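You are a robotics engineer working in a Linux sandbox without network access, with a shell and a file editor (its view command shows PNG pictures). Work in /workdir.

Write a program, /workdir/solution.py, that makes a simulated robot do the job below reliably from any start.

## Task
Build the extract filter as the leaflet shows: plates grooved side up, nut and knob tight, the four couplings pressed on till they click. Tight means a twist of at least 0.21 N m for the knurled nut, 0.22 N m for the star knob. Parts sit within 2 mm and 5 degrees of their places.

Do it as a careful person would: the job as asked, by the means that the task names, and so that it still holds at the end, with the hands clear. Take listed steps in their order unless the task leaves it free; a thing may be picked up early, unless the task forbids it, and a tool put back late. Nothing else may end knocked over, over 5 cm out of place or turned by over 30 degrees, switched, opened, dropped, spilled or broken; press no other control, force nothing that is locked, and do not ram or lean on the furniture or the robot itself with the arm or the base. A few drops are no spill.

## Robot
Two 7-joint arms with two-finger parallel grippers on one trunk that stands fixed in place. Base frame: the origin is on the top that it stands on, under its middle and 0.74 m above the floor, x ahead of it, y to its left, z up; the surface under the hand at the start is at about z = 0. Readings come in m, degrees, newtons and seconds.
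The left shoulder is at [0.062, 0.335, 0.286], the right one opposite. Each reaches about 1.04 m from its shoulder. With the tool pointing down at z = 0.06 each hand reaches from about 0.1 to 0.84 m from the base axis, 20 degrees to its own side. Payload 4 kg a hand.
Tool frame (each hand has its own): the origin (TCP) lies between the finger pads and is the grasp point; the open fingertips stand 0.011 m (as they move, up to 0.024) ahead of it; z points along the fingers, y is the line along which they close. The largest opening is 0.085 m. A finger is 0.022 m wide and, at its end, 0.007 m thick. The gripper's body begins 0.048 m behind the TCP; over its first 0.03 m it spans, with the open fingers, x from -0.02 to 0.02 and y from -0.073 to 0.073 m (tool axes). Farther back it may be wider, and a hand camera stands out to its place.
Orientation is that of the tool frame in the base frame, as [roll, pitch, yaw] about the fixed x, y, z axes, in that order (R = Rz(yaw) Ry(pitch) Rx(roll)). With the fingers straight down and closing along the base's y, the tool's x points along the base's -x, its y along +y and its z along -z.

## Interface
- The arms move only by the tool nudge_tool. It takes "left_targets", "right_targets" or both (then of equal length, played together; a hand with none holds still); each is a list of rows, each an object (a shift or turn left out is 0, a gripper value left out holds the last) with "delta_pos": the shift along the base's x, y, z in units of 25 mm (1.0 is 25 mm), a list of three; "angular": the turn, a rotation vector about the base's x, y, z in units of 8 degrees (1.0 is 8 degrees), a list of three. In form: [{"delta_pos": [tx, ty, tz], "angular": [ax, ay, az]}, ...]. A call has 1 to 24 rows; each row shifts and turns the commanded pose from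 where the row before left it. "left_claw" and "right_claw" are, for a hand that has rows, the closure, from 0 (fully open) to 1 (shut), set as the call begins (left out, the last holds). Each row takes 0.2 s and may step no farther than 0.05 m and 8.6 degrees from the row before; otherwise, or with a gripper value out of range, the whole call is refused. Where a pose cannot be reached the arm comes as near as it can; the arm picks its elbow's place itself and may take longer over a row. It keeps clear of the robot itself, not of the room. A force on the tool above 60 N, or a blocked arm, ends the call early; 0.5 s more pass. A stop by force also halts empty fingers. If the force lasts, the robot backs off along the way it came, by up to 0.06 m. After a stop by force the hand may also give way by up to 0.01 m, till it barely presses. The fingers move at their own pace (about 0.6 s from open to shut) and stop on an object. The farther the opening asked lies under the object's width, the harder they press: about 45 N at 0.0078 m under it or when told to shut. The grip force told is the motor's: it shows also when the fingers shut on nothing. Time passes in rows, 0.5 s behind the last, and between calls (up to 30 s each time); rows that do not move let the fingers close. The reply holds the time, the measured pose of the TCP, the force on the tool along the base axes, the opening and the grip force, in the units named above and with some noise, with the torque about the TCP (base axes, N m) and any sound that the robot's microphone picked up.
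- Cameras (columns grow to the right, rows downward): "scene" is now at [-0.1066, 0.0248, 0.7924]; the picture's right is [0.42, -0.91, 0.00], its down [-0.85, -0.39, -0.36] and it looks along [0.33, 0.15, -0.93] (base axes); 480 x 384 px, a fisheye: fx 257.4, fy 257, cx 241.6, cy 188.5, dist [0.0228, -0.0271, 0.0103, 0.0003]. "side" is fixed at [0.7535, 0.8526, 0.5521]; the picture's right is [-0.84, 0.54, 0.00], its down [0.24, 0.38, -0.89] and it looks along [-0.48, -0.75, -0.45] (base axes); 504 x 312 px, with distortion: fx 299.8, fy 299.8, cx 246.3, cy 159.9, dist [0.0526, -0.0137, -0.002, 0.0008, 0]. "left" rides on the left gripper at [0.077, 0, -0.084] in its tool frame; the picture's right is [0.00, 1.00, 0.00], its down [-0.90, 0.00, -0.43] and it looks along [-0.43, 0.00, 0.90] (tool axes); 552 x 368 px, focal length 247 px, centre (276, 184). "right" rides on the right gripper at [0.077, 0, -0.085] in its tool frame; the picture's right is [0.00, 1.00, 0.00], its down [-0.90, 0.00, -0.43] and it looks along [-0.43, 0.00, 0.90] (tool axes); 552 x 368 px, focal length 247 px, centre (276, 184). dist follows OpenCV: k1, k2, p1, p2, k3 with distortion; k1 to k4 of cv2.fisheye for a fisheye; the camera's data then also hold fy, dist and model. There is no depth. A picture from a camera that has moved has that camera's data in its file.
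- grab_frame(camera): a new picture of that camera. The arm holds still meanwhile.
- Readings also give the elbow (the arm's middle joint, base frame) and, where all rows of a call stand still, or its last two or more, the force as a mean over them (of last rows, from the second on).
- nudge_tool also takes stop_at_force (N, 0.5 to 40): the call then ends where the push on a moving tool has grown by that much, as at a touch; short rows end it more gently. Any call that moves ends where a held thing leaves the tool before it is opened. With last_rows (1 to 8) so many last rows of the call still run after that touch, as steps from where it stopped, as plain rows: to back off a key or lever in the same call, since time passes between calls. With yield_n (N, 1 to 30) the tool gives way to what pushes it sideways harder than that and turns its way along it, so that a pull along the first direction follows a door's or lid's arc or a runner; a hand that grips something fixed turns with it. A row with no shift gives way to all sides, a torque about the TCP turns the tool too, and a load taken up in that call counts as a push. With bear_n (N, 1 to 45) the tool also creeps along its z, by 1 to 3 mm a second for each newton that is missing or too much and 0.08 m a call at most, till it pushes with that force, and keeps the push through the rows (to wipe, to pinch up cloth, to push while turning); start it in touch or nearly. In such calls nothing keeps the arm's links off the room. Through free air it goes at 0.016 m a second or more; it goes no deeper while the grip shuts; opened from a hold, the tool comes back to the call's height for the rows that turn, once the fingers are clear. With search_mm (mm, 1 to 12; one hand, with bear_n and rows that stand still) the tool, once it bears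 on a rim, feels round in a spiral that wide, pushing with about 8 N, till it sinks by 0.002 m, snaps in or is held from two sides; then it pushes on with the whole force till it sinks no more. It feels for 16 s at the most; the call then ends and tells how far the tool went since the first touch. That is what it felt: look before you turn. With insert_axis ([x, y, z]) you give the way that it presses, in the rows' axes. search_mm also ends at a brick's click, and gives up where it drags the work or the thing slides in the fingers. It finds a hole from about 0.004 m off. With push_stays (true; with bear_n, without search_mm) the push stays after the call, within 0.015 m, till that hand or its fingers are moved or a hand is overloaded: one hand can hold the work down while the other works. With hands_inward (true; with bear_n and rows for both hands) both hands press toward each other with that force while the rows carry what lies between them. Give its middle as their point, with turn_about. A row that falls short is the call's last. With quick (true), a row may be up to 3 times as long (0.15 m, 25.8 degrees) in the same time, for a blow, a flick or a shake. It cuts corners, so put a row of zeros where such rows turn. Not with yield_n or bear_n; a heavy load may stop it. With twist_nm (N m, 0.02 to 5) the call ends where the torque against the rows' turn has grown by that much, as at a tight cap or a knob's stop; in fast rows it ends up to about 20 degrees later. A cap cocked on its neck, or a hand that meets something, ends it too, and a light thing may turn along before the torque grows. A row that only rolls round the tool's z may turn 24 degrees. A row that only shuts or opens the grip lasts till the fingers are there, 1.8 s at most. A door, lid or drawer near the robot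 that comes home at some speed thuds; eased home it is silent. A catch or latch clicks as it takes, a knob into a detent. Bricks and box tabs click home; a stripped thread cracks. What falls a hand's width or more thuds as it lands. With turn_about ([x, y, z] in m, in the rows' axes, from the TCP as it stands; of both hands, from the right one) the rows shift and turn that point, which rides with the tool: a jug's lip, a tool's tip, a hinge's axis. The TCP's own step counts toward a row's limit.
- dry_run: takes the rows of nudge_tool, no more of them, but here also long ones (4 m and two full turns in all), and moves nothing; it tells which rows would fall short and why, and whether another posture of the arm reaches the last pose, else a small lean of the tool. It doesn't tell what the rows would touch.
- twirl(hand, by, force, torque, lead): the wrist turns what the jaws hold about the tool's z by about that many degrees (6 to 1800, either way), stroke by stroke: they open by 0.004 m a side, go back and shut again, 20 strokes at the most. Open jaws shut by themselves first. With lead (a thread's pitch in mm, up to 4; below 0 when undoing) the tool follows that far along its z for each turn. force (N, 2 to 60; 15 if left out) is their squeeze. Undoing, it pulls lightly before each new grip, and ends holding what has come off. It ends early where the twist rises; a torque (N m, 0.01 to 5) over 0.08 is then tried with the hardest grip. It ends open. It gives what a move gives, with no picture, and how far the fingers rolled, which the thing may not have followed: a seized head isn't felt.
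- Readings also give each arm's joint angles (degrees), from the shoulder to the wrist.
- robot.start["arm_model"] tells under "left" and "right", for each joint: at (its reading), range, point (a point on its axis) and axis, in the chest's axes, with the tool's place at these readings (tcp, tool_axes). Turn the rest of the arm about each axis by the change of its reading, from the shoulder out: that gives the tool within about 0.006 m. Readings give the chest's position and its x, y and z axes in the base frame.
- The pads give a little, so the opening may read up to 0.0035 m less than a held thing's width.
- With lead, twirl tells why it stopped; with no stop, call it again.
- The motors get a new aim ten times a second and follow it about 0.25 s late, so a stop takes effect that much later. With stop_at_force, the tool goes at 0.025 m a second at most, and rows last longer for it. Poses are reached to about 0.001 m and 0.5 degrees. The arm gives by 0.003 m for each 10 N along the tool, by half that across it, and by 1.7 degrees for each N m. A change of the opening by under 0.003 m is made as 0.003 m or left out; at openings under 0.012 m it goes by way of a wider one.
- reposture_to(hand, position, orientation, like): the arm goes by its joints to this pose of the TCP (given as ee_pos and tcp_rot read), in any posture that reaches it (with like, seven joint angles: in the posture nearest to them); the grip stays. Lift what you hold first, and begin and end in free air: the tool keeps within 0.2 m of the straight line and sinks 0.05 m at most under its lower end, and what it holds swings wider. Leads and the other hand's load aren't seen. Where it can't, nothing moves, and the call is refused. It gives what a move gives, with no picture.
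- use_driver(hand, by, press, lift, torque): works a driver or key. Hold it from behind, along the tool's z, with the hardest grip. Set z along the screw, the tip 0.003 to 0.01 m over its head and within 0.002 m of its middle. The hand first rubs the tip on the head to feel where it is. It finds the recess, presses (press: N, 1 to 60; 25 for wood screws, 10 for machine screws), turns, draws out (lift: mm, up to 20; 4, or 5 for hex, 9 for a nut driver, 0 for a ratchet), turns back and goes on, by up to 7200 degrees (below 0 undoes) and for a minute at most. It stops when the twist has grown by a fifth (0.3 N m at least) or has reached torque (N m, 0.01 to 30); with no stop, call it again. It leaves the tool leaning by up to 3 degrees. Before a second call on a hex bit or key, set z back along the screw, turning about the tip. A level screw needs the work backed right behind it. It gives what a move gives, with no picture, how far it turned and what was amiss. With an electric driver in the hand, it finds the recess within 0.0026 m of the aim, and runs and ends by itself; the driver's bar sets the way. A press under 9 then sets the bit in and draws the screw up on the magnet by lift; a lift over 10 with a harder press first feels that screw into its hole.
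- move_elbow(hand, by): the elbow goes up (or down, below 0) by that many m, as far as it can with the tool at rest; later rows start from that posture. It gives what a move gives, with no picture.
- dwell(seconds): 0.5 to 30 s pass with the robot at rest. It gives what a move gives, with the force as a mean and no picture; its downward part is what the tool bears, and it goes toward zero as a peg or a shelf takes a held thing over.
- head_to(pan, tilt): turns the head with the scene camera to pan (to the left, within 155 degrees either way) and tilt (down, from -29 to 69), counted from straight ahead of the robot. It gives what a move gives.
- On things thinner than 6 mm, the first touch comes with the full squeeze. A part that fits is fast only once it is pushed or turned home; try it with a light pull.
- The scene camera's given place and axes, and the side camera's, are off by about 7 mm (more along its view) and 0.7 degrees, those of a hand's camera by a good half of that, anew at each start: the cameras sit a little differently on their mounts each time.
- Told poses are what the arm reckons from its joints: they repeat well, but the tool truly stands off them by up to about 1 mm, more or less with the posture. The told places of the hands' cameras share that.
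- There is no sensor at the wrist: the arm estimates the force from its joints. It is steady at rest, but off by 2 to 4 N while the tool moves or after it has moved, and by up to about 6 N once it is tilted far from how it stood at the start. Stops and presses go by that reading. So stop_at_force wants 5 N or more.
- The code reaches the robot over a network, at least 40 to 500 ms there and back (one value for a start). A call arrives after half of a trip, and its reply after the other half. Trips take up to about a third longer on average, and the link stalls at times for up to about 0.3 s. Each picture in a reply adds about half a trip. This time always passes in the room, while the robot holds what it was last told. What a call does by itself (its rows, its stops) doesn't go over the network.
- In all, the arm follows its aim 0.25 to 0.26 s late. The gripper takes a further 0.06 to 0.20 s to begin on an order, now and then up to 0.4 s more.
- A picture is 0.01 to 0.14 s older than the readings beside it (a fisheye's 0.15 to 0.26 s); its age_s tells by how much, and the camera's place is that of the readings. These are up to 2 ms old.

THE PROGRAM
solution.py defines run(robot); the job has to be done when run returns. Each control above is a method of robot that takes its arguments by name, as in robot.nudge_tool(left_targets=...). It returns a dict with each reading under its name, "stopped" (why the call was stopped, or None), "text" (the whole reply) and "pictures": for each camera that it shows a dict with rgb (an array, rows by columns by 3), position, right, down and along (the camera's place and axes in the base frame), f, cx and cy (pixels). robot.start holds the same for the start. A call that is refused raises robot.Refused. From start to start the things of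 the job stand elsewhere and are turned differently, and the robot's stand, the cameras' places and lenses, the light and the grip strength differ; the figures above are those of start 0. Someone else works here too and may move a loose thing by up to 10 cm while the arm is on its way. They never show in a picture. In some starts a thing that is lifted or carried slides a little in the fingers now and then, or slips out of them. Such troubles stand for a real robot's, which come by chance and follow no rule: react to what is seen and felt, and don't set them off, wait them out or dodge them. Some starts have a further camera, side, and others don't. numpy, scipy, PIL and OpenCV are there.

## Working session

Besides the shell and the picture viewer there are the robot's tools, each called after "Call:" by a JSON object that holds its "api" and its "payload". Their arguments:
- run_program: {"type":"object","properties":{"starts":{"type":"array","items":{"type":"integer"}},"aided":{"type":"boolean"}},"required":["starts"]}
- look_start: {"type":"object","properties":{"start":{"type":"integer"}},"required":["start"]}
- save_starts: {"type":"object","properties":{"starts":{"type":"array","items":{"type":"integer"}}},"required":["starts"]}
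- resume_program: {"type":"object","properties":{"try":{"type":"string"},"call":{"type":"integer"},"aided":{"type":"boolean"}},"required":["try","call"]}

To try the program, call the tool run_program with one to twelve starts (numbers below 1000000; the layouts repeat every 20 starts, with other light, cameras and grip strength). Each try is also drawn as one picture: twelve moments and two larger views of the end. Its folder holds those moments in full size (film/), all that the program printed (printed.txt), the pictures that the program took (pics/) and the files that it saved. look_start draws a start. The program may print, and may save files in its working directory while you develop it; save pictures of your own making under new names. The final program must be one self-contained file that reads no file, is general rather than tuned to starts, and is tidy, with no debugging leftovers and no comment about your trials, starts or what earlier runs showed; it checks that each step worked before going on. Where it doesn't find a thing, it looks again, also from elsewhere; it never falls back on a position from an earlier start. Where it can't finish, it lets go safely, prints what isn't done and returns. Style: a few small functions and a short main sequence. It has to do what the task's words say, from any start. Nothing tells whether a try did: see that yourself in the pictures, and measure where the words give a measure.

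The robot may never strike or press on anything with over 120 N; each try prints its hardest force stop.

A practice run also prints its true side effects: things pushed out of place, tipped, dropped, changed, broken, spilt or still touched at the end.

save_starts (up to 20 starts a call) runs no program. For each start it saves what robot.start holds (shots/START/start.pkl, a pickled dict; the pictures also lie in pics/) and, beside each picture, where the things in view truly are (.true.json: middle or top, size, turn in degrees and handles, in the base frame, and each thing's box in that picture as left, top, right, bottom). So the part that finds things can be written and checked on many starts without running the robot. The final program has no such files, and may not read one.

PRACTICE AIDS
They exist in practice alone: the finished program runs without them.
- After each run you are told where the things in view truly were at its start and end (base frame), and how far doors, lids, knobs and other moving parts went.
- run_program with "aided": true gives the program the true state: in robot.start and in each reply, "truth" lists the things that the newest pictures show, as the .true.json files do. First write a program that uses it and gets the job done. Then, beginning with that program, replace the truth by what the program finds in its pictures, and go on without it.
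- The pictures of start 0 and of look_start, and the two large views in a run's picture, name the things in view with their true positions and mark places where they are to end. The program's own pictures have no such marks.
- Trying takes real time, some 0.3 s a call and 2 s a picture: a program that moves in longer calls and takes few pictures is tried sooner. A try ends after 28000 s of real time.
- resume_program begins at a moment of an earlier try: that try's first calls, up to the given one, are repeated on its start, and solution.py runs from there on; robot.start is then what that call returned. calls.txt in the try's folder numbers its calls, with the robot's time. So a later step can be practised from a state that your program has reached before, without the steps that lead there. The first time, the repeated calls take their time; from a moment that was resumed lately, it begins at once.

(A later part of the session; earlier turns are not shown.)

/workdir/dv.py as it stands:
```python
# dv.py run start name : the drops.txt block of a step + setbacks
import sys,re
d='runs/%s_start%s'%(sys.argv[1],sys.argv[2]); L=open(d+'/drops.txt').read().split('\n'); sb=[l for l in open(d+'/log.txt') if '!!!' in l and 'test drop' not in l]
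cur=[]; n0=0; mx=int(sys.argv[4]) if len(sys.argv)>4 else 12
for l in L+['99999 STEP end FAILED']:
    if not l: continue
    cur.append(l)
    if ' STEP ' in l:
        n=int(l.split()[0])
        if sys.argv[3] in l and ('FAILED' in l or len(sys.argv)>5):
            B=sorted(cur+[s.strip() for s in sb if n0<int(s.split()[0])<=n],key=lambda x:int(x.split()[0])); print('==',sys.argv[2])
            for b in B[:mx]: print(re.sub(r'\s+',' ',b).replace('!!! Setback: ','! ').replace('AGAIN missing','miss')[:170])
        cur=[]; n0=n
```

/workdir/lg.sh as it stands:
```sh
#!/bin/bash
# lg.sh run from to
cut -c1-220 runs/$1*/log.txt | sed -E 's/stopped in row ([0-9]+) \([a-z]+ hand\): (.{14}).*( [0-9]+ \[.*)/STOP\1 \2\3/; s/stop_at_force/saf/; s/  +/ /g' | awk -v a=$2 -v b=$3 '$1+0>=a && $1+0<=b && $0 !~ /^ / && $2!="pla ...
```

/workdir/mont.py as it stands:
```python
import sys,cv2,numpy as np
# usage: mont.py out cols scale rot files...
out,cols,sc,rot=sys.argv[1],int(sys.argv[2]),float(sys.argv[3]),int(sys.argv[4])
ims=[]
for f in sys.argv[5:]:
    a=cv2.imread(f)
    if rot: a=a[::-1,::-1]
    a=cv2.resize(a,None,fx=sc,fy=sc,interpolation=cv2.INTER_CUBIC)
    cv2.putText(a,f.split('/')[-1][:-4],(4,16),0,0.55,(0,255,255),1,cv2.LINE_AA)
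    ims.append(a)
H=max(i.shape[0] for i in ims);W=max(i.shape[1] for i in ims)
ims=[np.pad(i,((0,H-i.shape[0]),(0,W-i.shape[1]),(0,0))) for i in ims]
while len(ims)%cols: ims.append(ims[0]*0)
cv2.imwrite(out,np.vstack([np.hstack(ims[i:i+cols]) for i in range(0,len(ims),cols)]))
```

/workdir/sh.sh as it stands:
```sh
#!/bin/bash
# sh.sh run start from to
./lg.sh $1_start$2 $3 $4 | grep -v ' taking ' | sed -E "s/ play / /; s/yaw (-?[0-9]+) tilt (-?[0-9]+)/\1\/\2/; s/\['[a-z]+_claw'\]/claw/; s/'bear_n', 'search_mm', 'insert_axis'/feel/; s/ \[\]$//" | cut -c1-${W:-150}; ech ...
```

```bash
cd /workdir; ls runs/037_start58/pics | grep png | awk -F_ '$1+0>140 && $1+0<330' | tr '\n' ' '; W=170 ./sh.sh 037 58 281 336 | grep -v travel | cut -c1-150 | head -50
```

```text
145_right.png 148_right.png 153_right.png 175_right.png 178_right.png 184_right.png 213_left.png 215_left.png 217_left.png 219_left.png 222_left.png 226_right.png 228_right.png 230_right.png 232_right.png 235_right.png 244_left.png 246_left.png 248_left.png 252_left.png 257_left.png 259_left.png 266_left.png 269_left.png 271_left.png 274_left.png 278_left.png 312_right.png 314_right.png 316_right.png 320_right.png 326_right.png 328_right.png 281 look_closely stray filter pad [ 0.32 -0.16 0.0021] => [ 0.3187 -0.1619 0.0023] [-0.0041 -0.0028 1. ] 0.99
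282 l 664.7 [0.3403 0.5599 0.4 ] 89/12 F [0.8, 0.8, 1.5] op 0.07 0.0 1 claw
283 r 669.7 [ 0.3401 -0.5603 0.3995] -90/12 F [-1.2, -1.3, 1.0] op 0.0851 0.1 21
284 l 673.5 [0.1844 0.5 0.1032] -250/50 F [0.1, 2.3, -0.8] op 0.07 0.1 15
285 fit sight filter pad [0.1886 0.4923 0.017 ] shift mm [0.9 0. 0. ] match 1.00
286 l 676.3 [0.1864 0.4994 0.0638] -249/50 F [-1.7, 0.7, -0.2] op 0.07 0.0 1 ['saf']
287 l 678.2 [0.1861 0.4995 0.0342] -250/49 F [1.2, 1.8, -1.9] op 0.07 0.0 1 ['saf']
288 fit is_there filter pad [0.1883 0.4921 0.017 ] shift mm [-0.3 -0.2 0. ] match 1.00
289 l 679.8 [0.1859 0.4997 0.0345] -250/49 F [1.2, 1.7, -1.6] op 0.0578 41.6 1 claw
290 l 680.8 [0.1862 0.5 0.0753] -250/49 F [-1.0, 0.8, -1.8] op 0.0578 40.7 foot [0.1889 0.4926 0.0578] 1
291 l 684.5 [0.1859 0.4531 0.0963] -248/43 F [-1.4, 1.0, -1.8] op 0.0578 40.7 foot [0.1813 0.4449 0.0796] 14
292 l 688.1 [0.1718 0.3667 0.1282] -193/-31 F [-0.6, -0.4, -1.3] op 0.0578 40.7 foot [0.1548 0.3646 0.1195] 14
293 l 691.6 [0.233 0.2745 0.1738] -163/-19 F [2.6, -0.8, 2.1] op 0.0578 40.4 foot [0.2173 0.2793 0.1638] 14
294 l 695.2 [0.2526 0.1029 0.2391] -112/46 F [2.6, -3.5, 0.4] op 0.0578 40.2 foot [0.2508 0.1112 0.2219] 14
295 l 698.0 [0.2371 0.0527 0.2507] -110/50 F [1.2, -3.1, -0.1] op 0.0578 41.1 foot [0.2397 0.0602 0.2332] 10
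296 l 700.1 [0.2364 0.0531 0.216 ] -109/50 F [0.7, -3.1, 0.3] op 0.0578 40.8 foot [0.2391 0.0606 0.1985] 1 ['saf']
297 fit line_up filter pad [0.2384 0.0612 0.1986] shift mm [-0.7 0.6 0. ] match 0.71
298 l 701.5 [0.2374 0.0514 0.2086] -110/50 F [0.0, -2.1, 0.4] op 0.0578 40.2 foot [0.2395 0.0594 0.1911] 1
299 l 704.5 [0.237 0.0519 0.1506] -110/50 F [3.0, -3.7, 1.7] op 0.0578 40.3 foot [0.2391 0.0599 0.1331] 2 ['saf']
300 l 705.7 [0.237 0.0517 0.1468] -110/50 F [2.5, -2.7, 0.1] op 0.0578 40.4 foot [0.2391 0.0597 0.1293] 2 ['saf']
301 l 706.9 [0.2373 0.0517 0.1444] -110/50 F [2.5, -2.9, 0.5] op 0.0578 40.6 foot [0.2394 0.0597 0.127 ] 2 ['saf']
302 l 708.8 [0.2374 0.0518 0.1387] -110/50 F [1.7, 0.3, 2.6] op 0.0578 40.8 foot [0.2395 0.0598 0.1213] 6 ['saf']
303 l 711.8 [0.2371 0.0522 0.0837] -110/50 F [1.1, -1.0, 2.1] op 0.0578 40.0 foot [0.2392 0.0603 0.0663] 2 ['saf']
304 l 713.0 [0.2369 0.0512 0.0839] -110/49 F [0.7, -5.2, -0.3] op 0.0703 0.2 1 claw
305 l 714.1 [0.2376 0.0518 0.1434] -110/49 F [2.3, -3.2, 0.4] op 0.0703 0.0 2
306 l 715.2 [0.2376 0.0517 0.1434] -110/49 F [0.5, -1.9, 0.4] op 0.0703 0.0 1 claw
307 l 718.9 [0.2104 0.027 0.1372] -129/34 F [2.6, -2.3, 0.3] op 0.0703 0.1 14
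308 l 722.4 [ 0.1559 -0.0829 0.1199] -212/-28 F [0.8, -1.3, 0.6] op 0.0703 0.0 14
309 l 726.0 [ 0.1733 -0.2401 0.102 ] 68/24 F [0.4, -2.9, 1.4] op 0.0703 0.1 14
310 elbow l [ 36. 65. -52. 73. 8. 58. 34.] [ 54. 54. -11. 74. -34. 64. 62.] [ 60. 54. 0. 75. -42. 67. 67.] 2.6s [-1. -0. -1.] None
311 l 732.2 [ 0.2245 -0.3133 0.0928] 40/49 F [-1.9, -1.0, 0.0] op 0.0703 0.0 14
312 l 733.4 [ 0.2256 -0.3144 0.0925] 40/50 F [-0.5, -0.2, 1.9] op 0.0703 0.1 2
313 fit sight green plate [ 0.2184 -0.3179 -0. ] shift mm [-1.3 1.5 0. ] match 1.00
314 l 736.1 [ 0.2242 -0.313 0.0527] 40/49 F [0.3, -1.4, 1.2] op 0.0703 0.1 1 ['saf']
315 l 738.1 [ 0.225 -0.3127 0.0221] 40/49 F [-0.1, -0.5, 0.2] op 0.0703 0.1 1 ['saf']
316 fit is_there green plate [ 0.2183 -0.3179 0. ] shift mm [-0.1 -0. 0. ] match 1.00
317 l 740.4 [ 0.2239 -0.3126 0.0227] 40/49 F [0.3, -1.4, 0.1] op 0.0564 47.8 1 claw
318 l 741.3 [ 0.2246 -0.3125 0.0631] 40/49 F [-2.7, -0.1, -1.1] op 0.0564 48.2 foot [ 0.2188 -0.3174 0.0404] 1
319 l 745.1 [ 0.1643 -0.1881 0.083 ] 53/37 F [1.4, -1.5, 1.3] op 0.0564 47.8 foot [ 0.1551 -0.1844 0.0612] 14
320 l 748.7 [0.1096 0.0806 0.1378] -228/-27 F [0.5, -1.1, -0.8] op 0.0564 48.1 foot [0.0945 0.0946 0.1256] 14
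321 l 752.3 [0.1632 0.1026 0.195 ] -143/24 F [0.9, -1.7, 0.7] op 0.0564 47.7 foot [0.1534 0.1111 0.1748] 14
322 l 755.9 [0.2361 0.0534 0.256 ] -110/49 F [1.0, -2.4, -1.4] op 0.0564 48.7 foot [0.2387 0.0605 0.2333] 14
323 l 756.8 [0.2371 0.0522 0.2558] -109/50 F [1.4, -3.8, -0.7] op 0.0564 47.8 foot [0.2398 0.0596 0.2332] 1
324 l 759.0 [0.2366 0.0533 0.2211] -109/49 F [1.3, -4.7, -2.3] op 0.0564 47.7 foot [0.2391 0.0605 0.1984] 1 ['saf']
325 fit line_up green plate [0.2388 0.0615 0.1986] shift mm [-0.3 1. 0.1] match 0.79
326 l 760.4 [0.2366 0.0518 0.2138] -110/49 F [0.4, -1.8, 0.2] op 0.0564 48.0 foot [0.239 0.0599 0.1912] 1
327 l 763.5 [0.2372 0.0514 0.1561] -110/49 F [0.9, -1.9, 0.8] op 0.0564 47.6 foot [0.2397 0.0595 0.1335] 2 ['saf']
328 l 764.6 [0.2368 0.0515 0.152 ] -110/49 F [2.5, -1.2, 0.9] op 0.0564 47.3 foot [0.2392 0.0596 0.1294] 2 ['saf']
329 l 765.8 [0.2368 0.0516 0.15 ] -110/49 F [2.0, -3.2, 0.4] op 0.0564 47.9 foot [0.2392 0.0597 0.1274] 2 ['saf']
330 l 768.0 [0.2369 0.0515 0.1437] -110/49 F [3.6, -3.1, 0.7] op 0.0564 47.8 foot [0.2393 0.0596 0.1211] 7 ['saf']
```

```bash
cd /workdir; python3 dv.py 037 47 pad 14; for s in 47 49 50 57; do python3 dv.py 037 $s blue 9; done
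```

```text
== 47
284 ! the filter pad is not in the fingers
340 LOOK 313 stray filter pad [0.251 0.057 0.033] tilt 78 match 0.38 []
361 LOOK 340 stray filter pad [0.257 0.58 0.002] tilt 0 match 0.06 []
382 LOOK 361 stray filter pad [0.489 0.082 0.029] tilt 84 match 0.49 []
382 ! the fallen stray filter pad is out of reach
425 LOOK 403 stray filter pad [0.192 0.63 0.003] tilt 2 match 0.23 []
445 LOOK 425 stray filter pad [0.097 0.632 0.003] tilt 0 match 0.26 []
464 LOOK 445 stray filter pad [0.693 0.648 0.002] tilt 0 match 0.14 []
464 miss ['filter pad'] [('filter pad', (0.27, -0.08, 0.04), 159), ('filter pad', (0.29, 0.01, 0.05), 0)]
464 ! no stray filter pad is to be seen
495 LOOK 495 stray filter pad [-0.013 0.335 0.03 ] tilt 81 match 0.50 []
528 LOOK 510 stray filter pad [0.559 0.361 0.004] tilt 3 match 0.42 []
548 LOOK 528 stray filter pad [0.639 0.649 0.029] tilt 84 match 0.10 []
571 LOOK 548 stray filter pad [ 0.493 -0.131 0.029] tilt 84 match 0.52 []
== 47
2059 DROP blue tail [0.417 0.046 0.052]
2088 miss [] []
2163 ! the blue tail did not click
2193 miss ['blue tail'] []
2193 ! no blue tail is to be seen
2228 miss ['blue tail'] []
2228 ! no blue tail is to be seen
2256 miss ['blue tail'] []
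2256 ! no blue tail is to be seen
== 49
1557 DROP blue tail [0.375 0.208 0.103]
1589 miss ['blue tail'] []
1589 ! no blue tail is to be seen
1612 miss ['blue tail'] []
1612 ! no blue tail is to be seen
1643 miss ['blue tail'] []
1643 ! no blue tail is to be seen
1669 miss ['blue tail'] []
1669 ! no blue tail is to be seen
== 50
1780 ! the left hand did not reach its place
1805 miss [] []
1805 ! the blue tail is out of reach
1834 miss [] []
1834 ! the blue tail is out of reach
1856 miss [] []
1856 ! the blue tail is out of reach
1894 miss [] []
1894 ! the blue tail is out of reach
== 57
2049 DROP blue tail [0.16 0.05 0.051]
2071 miss [] []
2082 ! the fingers got no hold on the blue tail
2112 miss [] []
2121 ! the fingers got no hold on the blue tail
2143 miss [] []
2143 ! the blue tail is out of reach
2175 miss [] []
2175 ! the blue tail is out of reach
```

```bash
cd /workdir; W=150 ./sh.sh 037 47 270 286 | cut -c1-150; W=150 ./sh.sh 037 47 2089 2135 | grep -v travel; ls runs/037_start47/film
```

```text
270 l 550.9 [0.2972 0.0129 0.1151] 19/50 F [0.4, 1.7, 1.7] op 0.058 50.3 foot [0.2893 0.0106 0.0924] 1 ['saf']
271 l 552.2 [0.2972 0.0129 0.1149] 20/50 F [0.4, 1.6, 2.0] op 0.0707 0.1 1 claw
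272 l 553.2 [0.2973 0.0131 0.1754] 19/49 F [1.7, 2.3, 0.5] op 0.0707 0.1 2
273 r 554.2 [ 0.3396 -0.5593 0.4 ] -89/11 F [0.8, 0.3, 1.3] op 0.0704 0.1 1 claw
274 l 558.7 [0.3198 0.4647 0.3708] 79/17 F [-2.2, 0.3, 0.1] op 0.0707 0.2 19
275 l 560.2 [0.3403 0.5593 0.3994] -269/12 F [-0.4, 0.1, 0.4] op 0.0707 0.2 4
275 travel [-26.1 12.9 27.5 77.2 -13.5 100.9 142.1] [-46. 13. 0. 76. -8. 100. 136.]
276 r 565.7 [ 0.4025 -0.0616 0.2103] -53/36 F [1.9, -0.6, -0.5] op 0.0704 0.0 20
277 r 569.4 [0.2319 0.3715 0.1041] -40/49 F [0.3, -1.4, 0.3] op 0.0704 0.1 15
277 travel [ 47.9 67.7 -24.5 54.7 -32.5 57.5 100.9] [ 57. 65. -0. 55. -56. 66. 110.]
278 fit sight filter pad [0.2272 0.3765 0.017 ] shift mm [1.4 0.2 0. ] match 1.00
279 r 572.8 [0.2333 0.3715 0.0639] -40/49 F [0.1, 0.5, 1.8] op 0.0704 0.2 1 ['saf']
280 r 574.7 [0.2331 0.3713 0.0334] -40/49 F [2.0, -2.1, 2.0] op 0.0704 0.0 1 ['saf']
281 fit is_there filter pad [0.2271 0.3769 0.0171] shift mm [-0.1 0.4 0.1] match 1.00
282 r 577.1 [0.2329 0.3715 0.0338] -40/50 F [1.3, -1.3, -0.2] op 0.0576 56.1 1 claw
283 r 578.0 [0.2328 0.3711 0.0732] -40/50 F [-0.7, -0.3, 0.4] op 0.0563 48.9 foot [0.227 0.3759 0.0564] 1
284 !!! Setback: the filter pad is not in the fingers
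285 l 583.7 [0.3403 0.5592 0.3994] 89/12 F [-2.1, -0.6, 0.5] op 0.0828 0.0 1 claw
286 l 585.1 [0.3403 0.5592 0.3994] 89/12 F [-2.0, -0.6, 0.6] op 0.0851 0.0 1 claw

2089 r 4924.5 [ 0.3601 -0.0205 0.3802] -89/11 F [5.3, -1.7, 1.2] op 0.0337 0.1 1 claw
2090 r 4929.6 [0.3842 0.0309 0.1865] -215/-34 F [2.7, -2.0, 1.8] op 0.0337 0.0 22
2091 r 4932.3 [ 0.4178 -0.0104 0.0975] -260/-39 F [1.6, -1.8, 2.9] op 0.0337 0.1 10
2092 fit sight blue tail [0.4163 0.014 0.011 ] shift mm [1.4 0.4 0. ] match 0.79
2092 fit sight blue tail [0.4162 0.014 0.011 ] shift mm [ 0. -0. 0.] match 0.79
2093 r 4934.9 [ 0.4203 -0.0096 0.0577] -260/-39 F [3.8, -2.3, 0.9] op 0.0337 0.0 1 ['saf']
2094 r 4936.9 [ 0.4206 -0.0101 0.027 ] -260/-39 F [2.1, -3.0, 3.2] op 0.0337 0.1 1 ['saf']
2095 fit is_there blue tail [0.4157 0.0139 0.0109] shift mm [-0.6 -0.1 -0.1] match 0.73
2096 r 4938.4 [ 0.4206 -0.0097 0.0284] -260/-40 F [2.2, -3.8, 4.7] op 0.0216 49.4 1 claw
2097 r 4939.3 [ 0.4198 -0.0096 0.0684] -260/-40 F [4.0, -1.6, 1.8] op 0.0216 49.7 foot [0.4157 0.0141 0.051 ] 1
2098 r 4942.9 [0.4316 0.0212 0.1557] -216/-34 F [3.0, -2.6, 1.4] op 0.0216 49.4 foot [0.4188 0.0413 0.138 ] 14
2099 r 4947.2 [ 0.3821 -0.0167 0.158 ] -80/32 F [3.0, -0.8, 1.5] op 0.0216 49.9 foot [ 0.3647 -0.0099 0.1348] 14
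2100 elbow r [ -5. 53. -43. 88. -10. 68. 64.] [ 14. 45. -10. 88. -34. 76. 84.] [ 19. 44. -0. 89. -39. 79. 88.] 2.0s [-1. 0. -0.] None
2101 r 4953.0 [ 0.3091 -0.1185 0.1042] -20/49 F [3.4, 0.0, 0.0] op 0.0216 49.6 foot [ 0.2927 -0.1126 0.0801] 15
2102 r 4954.1 [ 0.3071 -0.1208 0.1041] -19/50 F [3.9, 0.3, 0.7] op 0.0216 49.8 foot [ 0.2906 -0.1148 0.0801] 2
2103 r 4956.2 [ 0.3071 -0.1217 0.0881] -20/50 F [3.4, -1.8, 1.4] op 0.0216 49.9 foot [ 0.2907 -0.1156 0.0641] 1 ['saf']
2104 fit line_up blue tail [ 0.288 -0.1147 0.0649] shift mm [-2.7 0.9 0.8] match 0.52
2105 r 4957.4 [ 0.3105 -0.1214 0.0794] -19/50 F [1.9, -1.5, 3.2] op 0.0216 49.8 foot [ 0.2914 -0.1145 0.0562] 1
2106 r 4958.4 [ 0.3097 -0.1217 0.0703] -20/50 F [3.6, -1.0, 1.7] op 0.0216 49.7 foot [ 0.2906 -0.1147 0.0471] 1 ['saf']
2107 r 4960.0 [ 0.3105 -0.1217 0.0686] -19/50 F [3.0, -1.1, 1.9] op 0.0216 49.5 foot [ 0.2913 -0.1148 0.0454] STOP4 the force on t 6 ['saf']
2108 r 4966.5 [ 0.3067 -0.121 0.0605] -20/51 F [5.3, -0.7, 1.6] op 0.0216 49.7 foot [ 0.2873 -0.1139 0.0376] STOP2 it sank and be 2 ['bear_n', 'search
2109 r 4967.6 [ 0.3067 -0.1209 0.0605] -19/51 F [4.7, -0.6, 1.2] op 0.0344 0.1 1 claw
2110 r 4968.8 [ 0.3062 -0.1202 0.1207] -19/50 F [2.8, -1.5, 0.3] op 0.0344 0.0 2
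2111 r 4969.9 [ 0.3063 -0.1206 0.1203] -19/50 F [3.5, -0.6, 0.2] op 0.0403 0.1 1 claw
2112 r 4973.5 [ 0.347 -0.0721 0.1247] -62/12 F [3.8, -0.5, 1.7] op 0.0403 0.0 14
2113 r 4977.0 [ 0.2911 -0.1143 0.1256] -119/0 F [4.3, 0.0, 3.3] op 0.0403 0.0 14
2114 r 4977.9 [ 0.2914 -0.1141 0.124 ] -119/0 F [5.1, 0.2, 3.4] op 0.0403 0.1 1
2115 r 4978.8 [ 0.2907 -0.1152 0.1203] -120/0 F [2.9, -0.1, 2.8] op 0.0403 0.0 1 ['saf']
2116 r 4980.5 [ 0.2912 -0.1151 0.0942] -120/0 F [2.8, 0.6, 2.0] op 0.0403 0.1 1 ['saf']
2117 r 4981.8 [ 0.2913 -0.1151 0.0941] -120/0 F [2.8, 0.5, 2.0] op 0.0137 0.0 1 claw
2118 r 4983.0 [ 0.291 -0.1151 0.0907] -120/0 F [3.4, -0.5, 2.3] op 0.0137 0.0 3
2119 r 4984.4 [ 0.2909 -0.1149 0.088 ] -120/0 F [2.7, -1.4, 1.9] op 0.0137 0.0 3
2120 r 4985.7 [ 0.2911 -0.1145 0.0855] -120/0 F [2.1, -2.1, 4.8] op 0.0137 0.3 3
2121 r 4987.0 [ 0.2913 -0.1141 0.0853] -120/0 F [1.4, -2.4, 11.0] op 0.0137 0.0 3
2122 r 4988.3 [ 0.2914 -0.1136 0.0849] -119/0 F [2.0, -1.7, 17.1] op 0.0137 0.3 3
2123 r 4989.6 [ 0.2911 -0.1142 0.0839] -119/0 F [1.3, -3.0, 23.2] op 0.0137 1.0 3
2124 r 4990.9 [ 0.291 -0.1145 0.0835] -119/0 F [0.5, -4.4, 31.2] op 0.014 1.9 3
2125 r 4992.1 [ 0.2912 -0.1147 0.0831] -119/0 F [-0.1, -4.9, 36.0] op 0.014 3.8 3
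2126 r 4993.9 [ 0.291 -0.1147 0.0829] -119/0 F [-1.0, -6.1, 44.4] op 0.0128 4.9 3
2127 r 4995.2 [ 0.2911 -0.1147 0.0828] -119/0 F [-3.4, -7.2, 52.1] op 0.0128 6.1 3
2128 r 4997.3 [ 0.2914 -0.1146 0.0835] -119/0 F [3.7, -0.3, 2.6] op 0.0268 0.1 1 claw
2129 r 4998.5 [ 0.2906 -0.1159 0.1442] -119/0 F [1.7, 0.7, 1.8] op 0.0268 0.0 2
2130 r 4999.6 [ 0.2906 -0.1159 0.144 ] -119/0 F [1.7, 0.6, 1.8] op 0.0409 0.0 1 claw
2131 r 5001.5 [ 0.2907 -0.1147 0.1249] -120/0 F [3.8, -0.3, 1.6] op 0.0409 0.1 6
2132 r 5002.4 [ 0.2912 -0.1148 0.1197] -120/0 F [3.7, -0.4, 2.6] op 0.0409 0.0 1 ['saf']
2133 r 5004.1 [ 0.2906 -0.1147 0.0942] -119/0 F [3.9, -0.9, 3.5] op 0.0409 0.1 1 ['saf']
2134 r 5005.4 [ 0.2906 -0.1149 0.0942] -119/0 F [4.1, -1.2, 3.9] op 0.0137 0.3 1 claw
2135 r 5006.7 [ 0.2908 -0.1146 0.0911] -119/0 F [4.5, -0.5, 4.5] op 0.0137 0.4 3

00_0s.png
01_103s.png
02_213s.png
03_526s.png
04_897s.png
05_1371s.png
06_1877s.png
07_2602s.png
08_3209s.png
09_3960s.png
10_4629s.png
11_5503s.png
```

```bash
cd /workdir; ls runs/037_start47/fit_2[01]*; ls runs/037_start47/pics | grep png | awk -F_ '$1+0>2080 && $1+0<2330' | tr '\n' ' '; cat runs/037_start47/printed.txt | tail -30 | cut -c1-220
```

```text
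runs/037_start47/fit_2006.jpg
runs/037_start47/fit_2009.jpg
runs/037_start47/fit_2017.jpg
runs/037_start47/fit_2051.jpg
runs/037_start47/fit_2054.jpg
runs/037_start47/fit_209.jpg
runs/037_start47/fit_2092.jpg
runs/037_start47/fit_2095.jpg
runs/037_start47/fit_2104.jpg
runs/037_start47/fit_212.jpg
2083_right.png 2091_left.png 2094_left.png 2102_left.png 2136_right.png 2139_right.png 2154_left.png 2156_left.png 2158_left.png 2160_left.png 2162_left.png 2166_right.png 2168_right.png 2170_right.png 2172_right.png 2174_right.png 2178_right.png 2181_right.png 2190_right.png 2260_left.png 2263_left.png 2265_left.png 2272_right.png 2276_right.png 2279_right.png 2288_left.png 2290_left.png 2293_left.png 2295_left.png 2297_left.png 2303_right.png 2307_right.png 2310_right.png 2313_right.png 2315_right.png 2324_left.png 2326_left.png 2328_left.png 
```

```bash
cd /workdir; D=runs/037_start47; python3 mont.py tmp/v.png 2 1 0 $D/fit_2092.jpg $D/fit_2104.jpg $D/pics/2139_right.png $D/film/11_5503s.png; cat tmp/rp.py | head -40
```

```text
import sys,glob,re,pickle,os; sys.path.insert(0,'.')
from geo import load
for f in sorted(glob.glob('src/*.py')): exec(open(f).read())
np.set_printoptions(suppress=True,precision=4,linewidth=200)
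class H: pass
def open_run(name):
    d=glob.glob('runs/%s'%name)[0]; log=open(d+'/log.txt').read(); hands={}; P={}
    for side in ('left','right'):
        h=hands[side]=H(); h.side=side; h.mount=np.zeros(6)
        m=re.findall(r'calibrate %s \[(.*?)\] \[(.*?)\]'%side,log)
        if m: h.mount=np.r_[np.array(m[-1][0].split(),float)/1000,np.radians(np.array(m[-1][1].split(),float))]
        fs=[f for f in sorted(glob.glob(d+'/pics/*_%s.png'%side)) if '/000_' not in f]
        P.update({int(os.path.basename(f).split('_')[0]):(f,h) for f in fs})
        h.table_colour=table_colour([Picture(load(f),h) for f in fs[:3]])
    grabs=[int(l.split()[0]) for l in open(d+'/calls.txt') if 'grab_frame' in l]
    P=dict(zip(grabs[-len(P):],[P[k] for k in sorted(P)]))
    class Near(dict):
        def __getitem__(s,n): f,h=s.get(max(k for k in s if k<=n)); return Picture(load(f),h)
    return Near(P),log
def draw(p,parts,im=None):
    im=p.rgb[:,:,::-1].copy() if im is None else im
    for q in parts: cv2.polylines(im,[(p.outline(q)*16).astype('i4')],True,(255,0,255),1,cv2.LINE_AA,4)
    return im
COL={'table':(60,80,110),'brass':(0,255,255),'green':(0,200,0),'orange':(0,140,255),'red':(0,0,255),'tray':(160,110,0),'blue':(255,0,0),'pale':(255,255,255),'dark':(90,0,90)}
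def classes(p):
    im=np.zeros_like(p.rgb)
    for k,c in COL.items(): im[p.score(k)>0]=c
    return im
```

View /workdir/tmp/v.png

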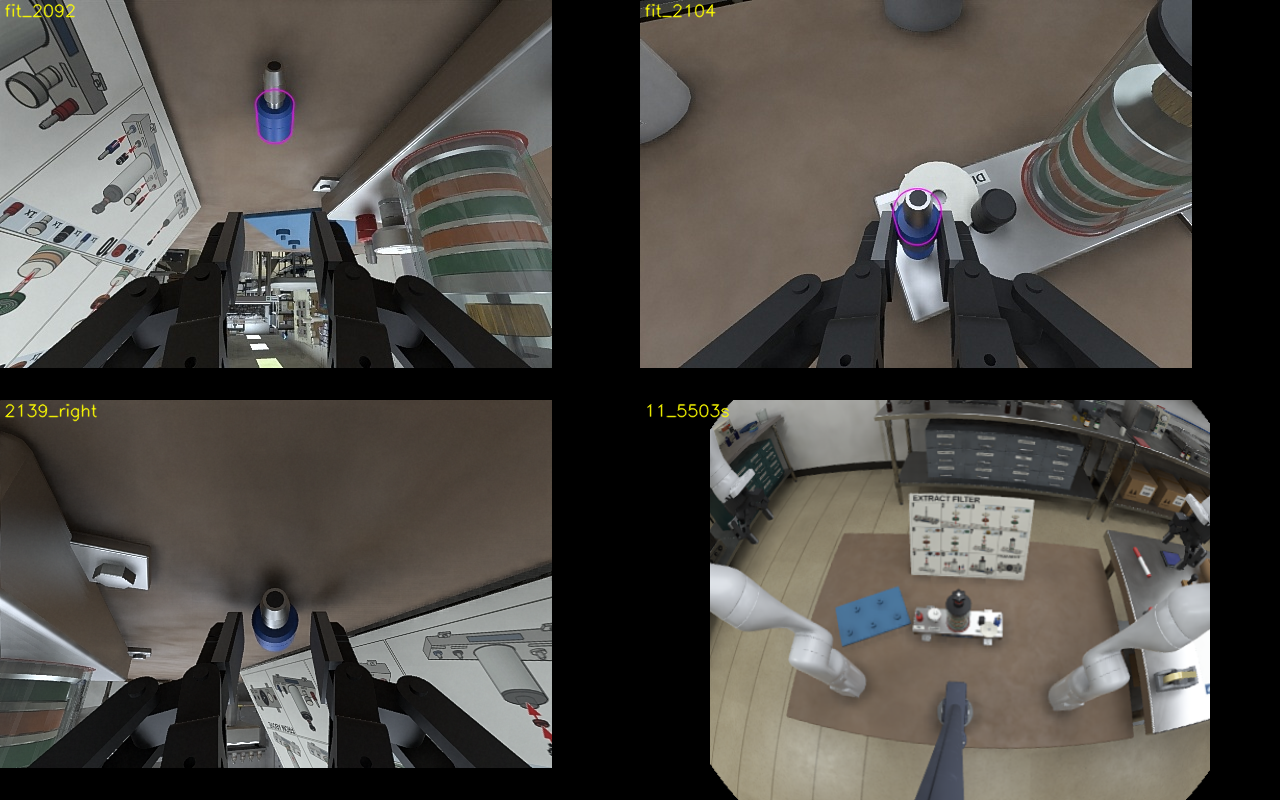

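```bash
cd /workdir; python3 mont.py tmp/v.png 3 1 0 runs/037_start49/film/11_*.png runs/037_start50/film/11_*.png runs/037_start57/film/11_*.png; W=150 ./sh.sh 037 50 1762 1782 | cut -c1-150; grep -n "^1805 " runs/037_start50/log.txt | cut -c1-150; grep -A3 "^20[67][0-9] gather" runs/037_start57/log.txt | head -5;  W=150 ./sh.sh 037 57 2072 2083 | cut -c1-150
```

```text
1762 l 3952.8 [0.2907 0.2355 0.1202] -99/0 F [0.5, -0.9, 0.6] op 0.0404 0.1 1 ['saf']
1762 travel [ 21.9 11.8 -0.2 136.7 0.3 31.7 -102.5] [ 22. 12. 0. 137. -0. 31. -102.]
1763 l 3954.4 [0.291 0.2354 0.0942] -99/0 F [0.3, -1.0, 0.5] op 0.0404 0.1 1 ['saf']
1764 l 3955.6 [0.2909 0.2354 0.0942] -99/0 F [0.3, -0.9, 0.5] op 0.0132 0.1 1 claw
1765 l 3956.7 [0.2912 0.2352 0.0914] -99/0 F [0.2, -1.0, 0.0] op 0.0132 0.0 3
1766 l 3957.9 [0.2912 0.2359 0.0895] -99/0 F [0.0, -1.8, 2.6] op 0.0132 0.4 3
1767 l 3959.0 [0.2915 0.2356 0.0883] -99/0 F [-0.7, -1.0, 9.6] op 0.0132 0.2 3
1768 l 3960.2 [0.291 0.2357 0.0862] -99/0 F [-0.7, -1.2, 11.0] op 0.0132 0.1 3
1769 l 3961.3 [0.2913 0.2357 0.0856] -99/0 F [-1.6, 0.0, 17.8] op 0.0136 0.4 3
1770 l 3962.5 [0.2908 0.2356 0.0847] -99/0 F [-2.0, -1.0, 25.0] op 0.0136 1.3 3
1771 l 3963.6 [0.2911 0.2356 0.0824] -99/0 F [-2.4, -0.7, 26.3] op 0.0136 1.9 3
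1772 l 3964.8 [0.291 0.2357 0.0799] -99/0 F [-1.8, 1.7, 26.6] op 0.0136 1.3 snap 3
1773 l 3967.0 [0.291 0.2357 0.0803] -99/0 F [-0.4, -0.7, -0.5] op 0.0272 0.0 1 claw
1774 l 3968.1 [0.2909 0.2356 0.1505] -99/0 F [0.2, -1.5, -1.2] op 0.0272 0.1 2
1775 l 3969.4 [0.2909 0.2356 0.1503] -99/0 F [0.2, -1.5, -1.2] op 0.0604 0.1 1 claw
1776 l 3974.0 [0.2377 0.1028 0.1799] -190/-23 F [0.8, -1.5, 0.6] op 0.0604 0.0 20
1777 l 3977.0 [0.0785 0.2526 0.0955] -240/-48 F [1.7, -1.8, 0.4] op 0.0604 0.1 13
1778 l 3977.7 [0.0786 0.2525 0.0955] -240/-48 F [1.7, -1.8, 0.4] op 0.0604 0.0 1
1779 l 3978.5 [0.0786 0.2525 0.0955] -240/-48 F [1.7, -1.8, 0.5] op 0.0604 0.0 1 ['saf']
1780 l 3979.2 [0.0786 0.2525 0.0955] -240/-48 F [1.7, -1.9, 0.4] op 0.0604 0.0 1 ['saf']
1780 !!! Setback: the left hand did not reach its place
1781 l 3980.2 [0.0786 0.2534 0.0951] -240/-48 F [1.4, -1.4, 0.3] op 0.0724 0.1 1 claw
1782 l 3983.9 [0.0784 0.2528 0.1755] -240/-48 F [0.7, -0.7, -0.5] op 0.0724 0.0 2 ['saf']

2458:1805 placing left 11.7 yaw 30 tilt 49
2459:1805 placing left 10.8 yaw -119 tilt 54
2460:1805 placing left 4.0 yaw -109 tilt 59
2461:1805 placing left 31.6 yaw -130 tilt -30
2462:1805 placing left 31.4 yaw -130 tilt -35
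2463:1805 placing left 33.3 yaw -120 tilt -40
2464:1805 placing right 11.0 yaw -29 tilt 49
2465:1805 placing right 10.2 yaw -29 tilt 54
2466:1805 placing right 9.5 yaw -30 tilt 59
2467:1805 placing right 31.5 yaw -230 tilt -30
2468:1805 placing right 35.2 yaw -230 tilt -35
2469:1805 placing right 37.8 yaw -230 tilt -40
2470:1805 taking -98.1 left blue tail [0.047  0.2646 0.011 ] yaw -153 tilt -40
2471:1805 taking -16.4 left blue tail [0.047  0.2646 0.011 ] yaw -243 tilt -50
2472:1805 !!! Setback: the blue tail is out of reach
2071 gather 
   blue tail [ 0.0824 -0.0134  0.011 ] 118 1.00
2071 placing left 21.4 yaw 20 tilt 49
2071 placing left 22.0 yaw 30 tilt 54
2072 l 4703.2 [0.34 0.5596 0.4 ] 89/11 F [-0.9, 1.2, 0.6] op 0.06 0.1 1 claw
2073 r 4707.3 [ 0.3017 -0.4655 0.3972] -89/11 F [-2.0, -0.1, 1.5] op 0.0853 0.1 16
2074 r 4708.7 [ 0.3406 -0.5595 0.3999] -90/12 F [-2.9, 1.2, 0.3] op 0.0853 0.0 4
2074 travel [-11.7 15. 48. 77.5 -17.6 102.5 147.2] [-46. 13. -0. 76. -8. 100. 136.]
2075 l 4712.6 [0.1815 0.2554 0.2557] -240/12 F [-0.4, 1.4, 1.3] op 0.06 0.1 14
2076 l 4717.5 [0.0797 0.0124 0.0944] -151/-49 F [-1.2, 0.3, 0.9] op 0.06 0.1 21
2076 travel [ 46.9 40.4 7. 133.6 -67.2 56.4 -5.5] [ 42. 40. 0. 134. -66. 52. -7.]
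2077 fit sight blue tail [ 0.082 -0.0144 0.011 ] shift mm [-0.5 -1. 0. ] match 0.77
2077 fit sight blue tail [ 0.0753 -0.0155 0.011 ] shift mm [-0.1 0.4 0. ] match 0.00
2078 l 4720.0 [0.0864 0.0081 0.0546] -183/-49 F [-0.2, -1.2, 0.6] op 0.06 0.0 4 ['saf']
2079 l 4721.8 [0.0859 0.0082 0.0244] -183/-50 F [-0.2, -0.1, 1.3] op 0.06 0.0 1 ['saf']
2080 fit is_there blue tail [ 0.0753 -0.0167 0.011 ] shift mm [ 0.1 -1.2 -0. ] match 0.29
2081 l 4723.2 [0.0858 0.0083 0.0244] -183/-50 F [-0.2, -0.2, 1.3] op 0.038 0.0 1 claw
2082 l 4724.2 [0.0858 0.0083 0.0243] -183/-50 F [-0.2, -0.1, 1.3] op 0.06 0.1 1 claw
2082 !!! Setback: the fingers got no hold on the blue tail
2083 l 4725.2 [0.0858 0.0083 0.0243] -183/-50 F [-0.2, -0.1, 1.3] op 0.0719 0.1 1 claw
```

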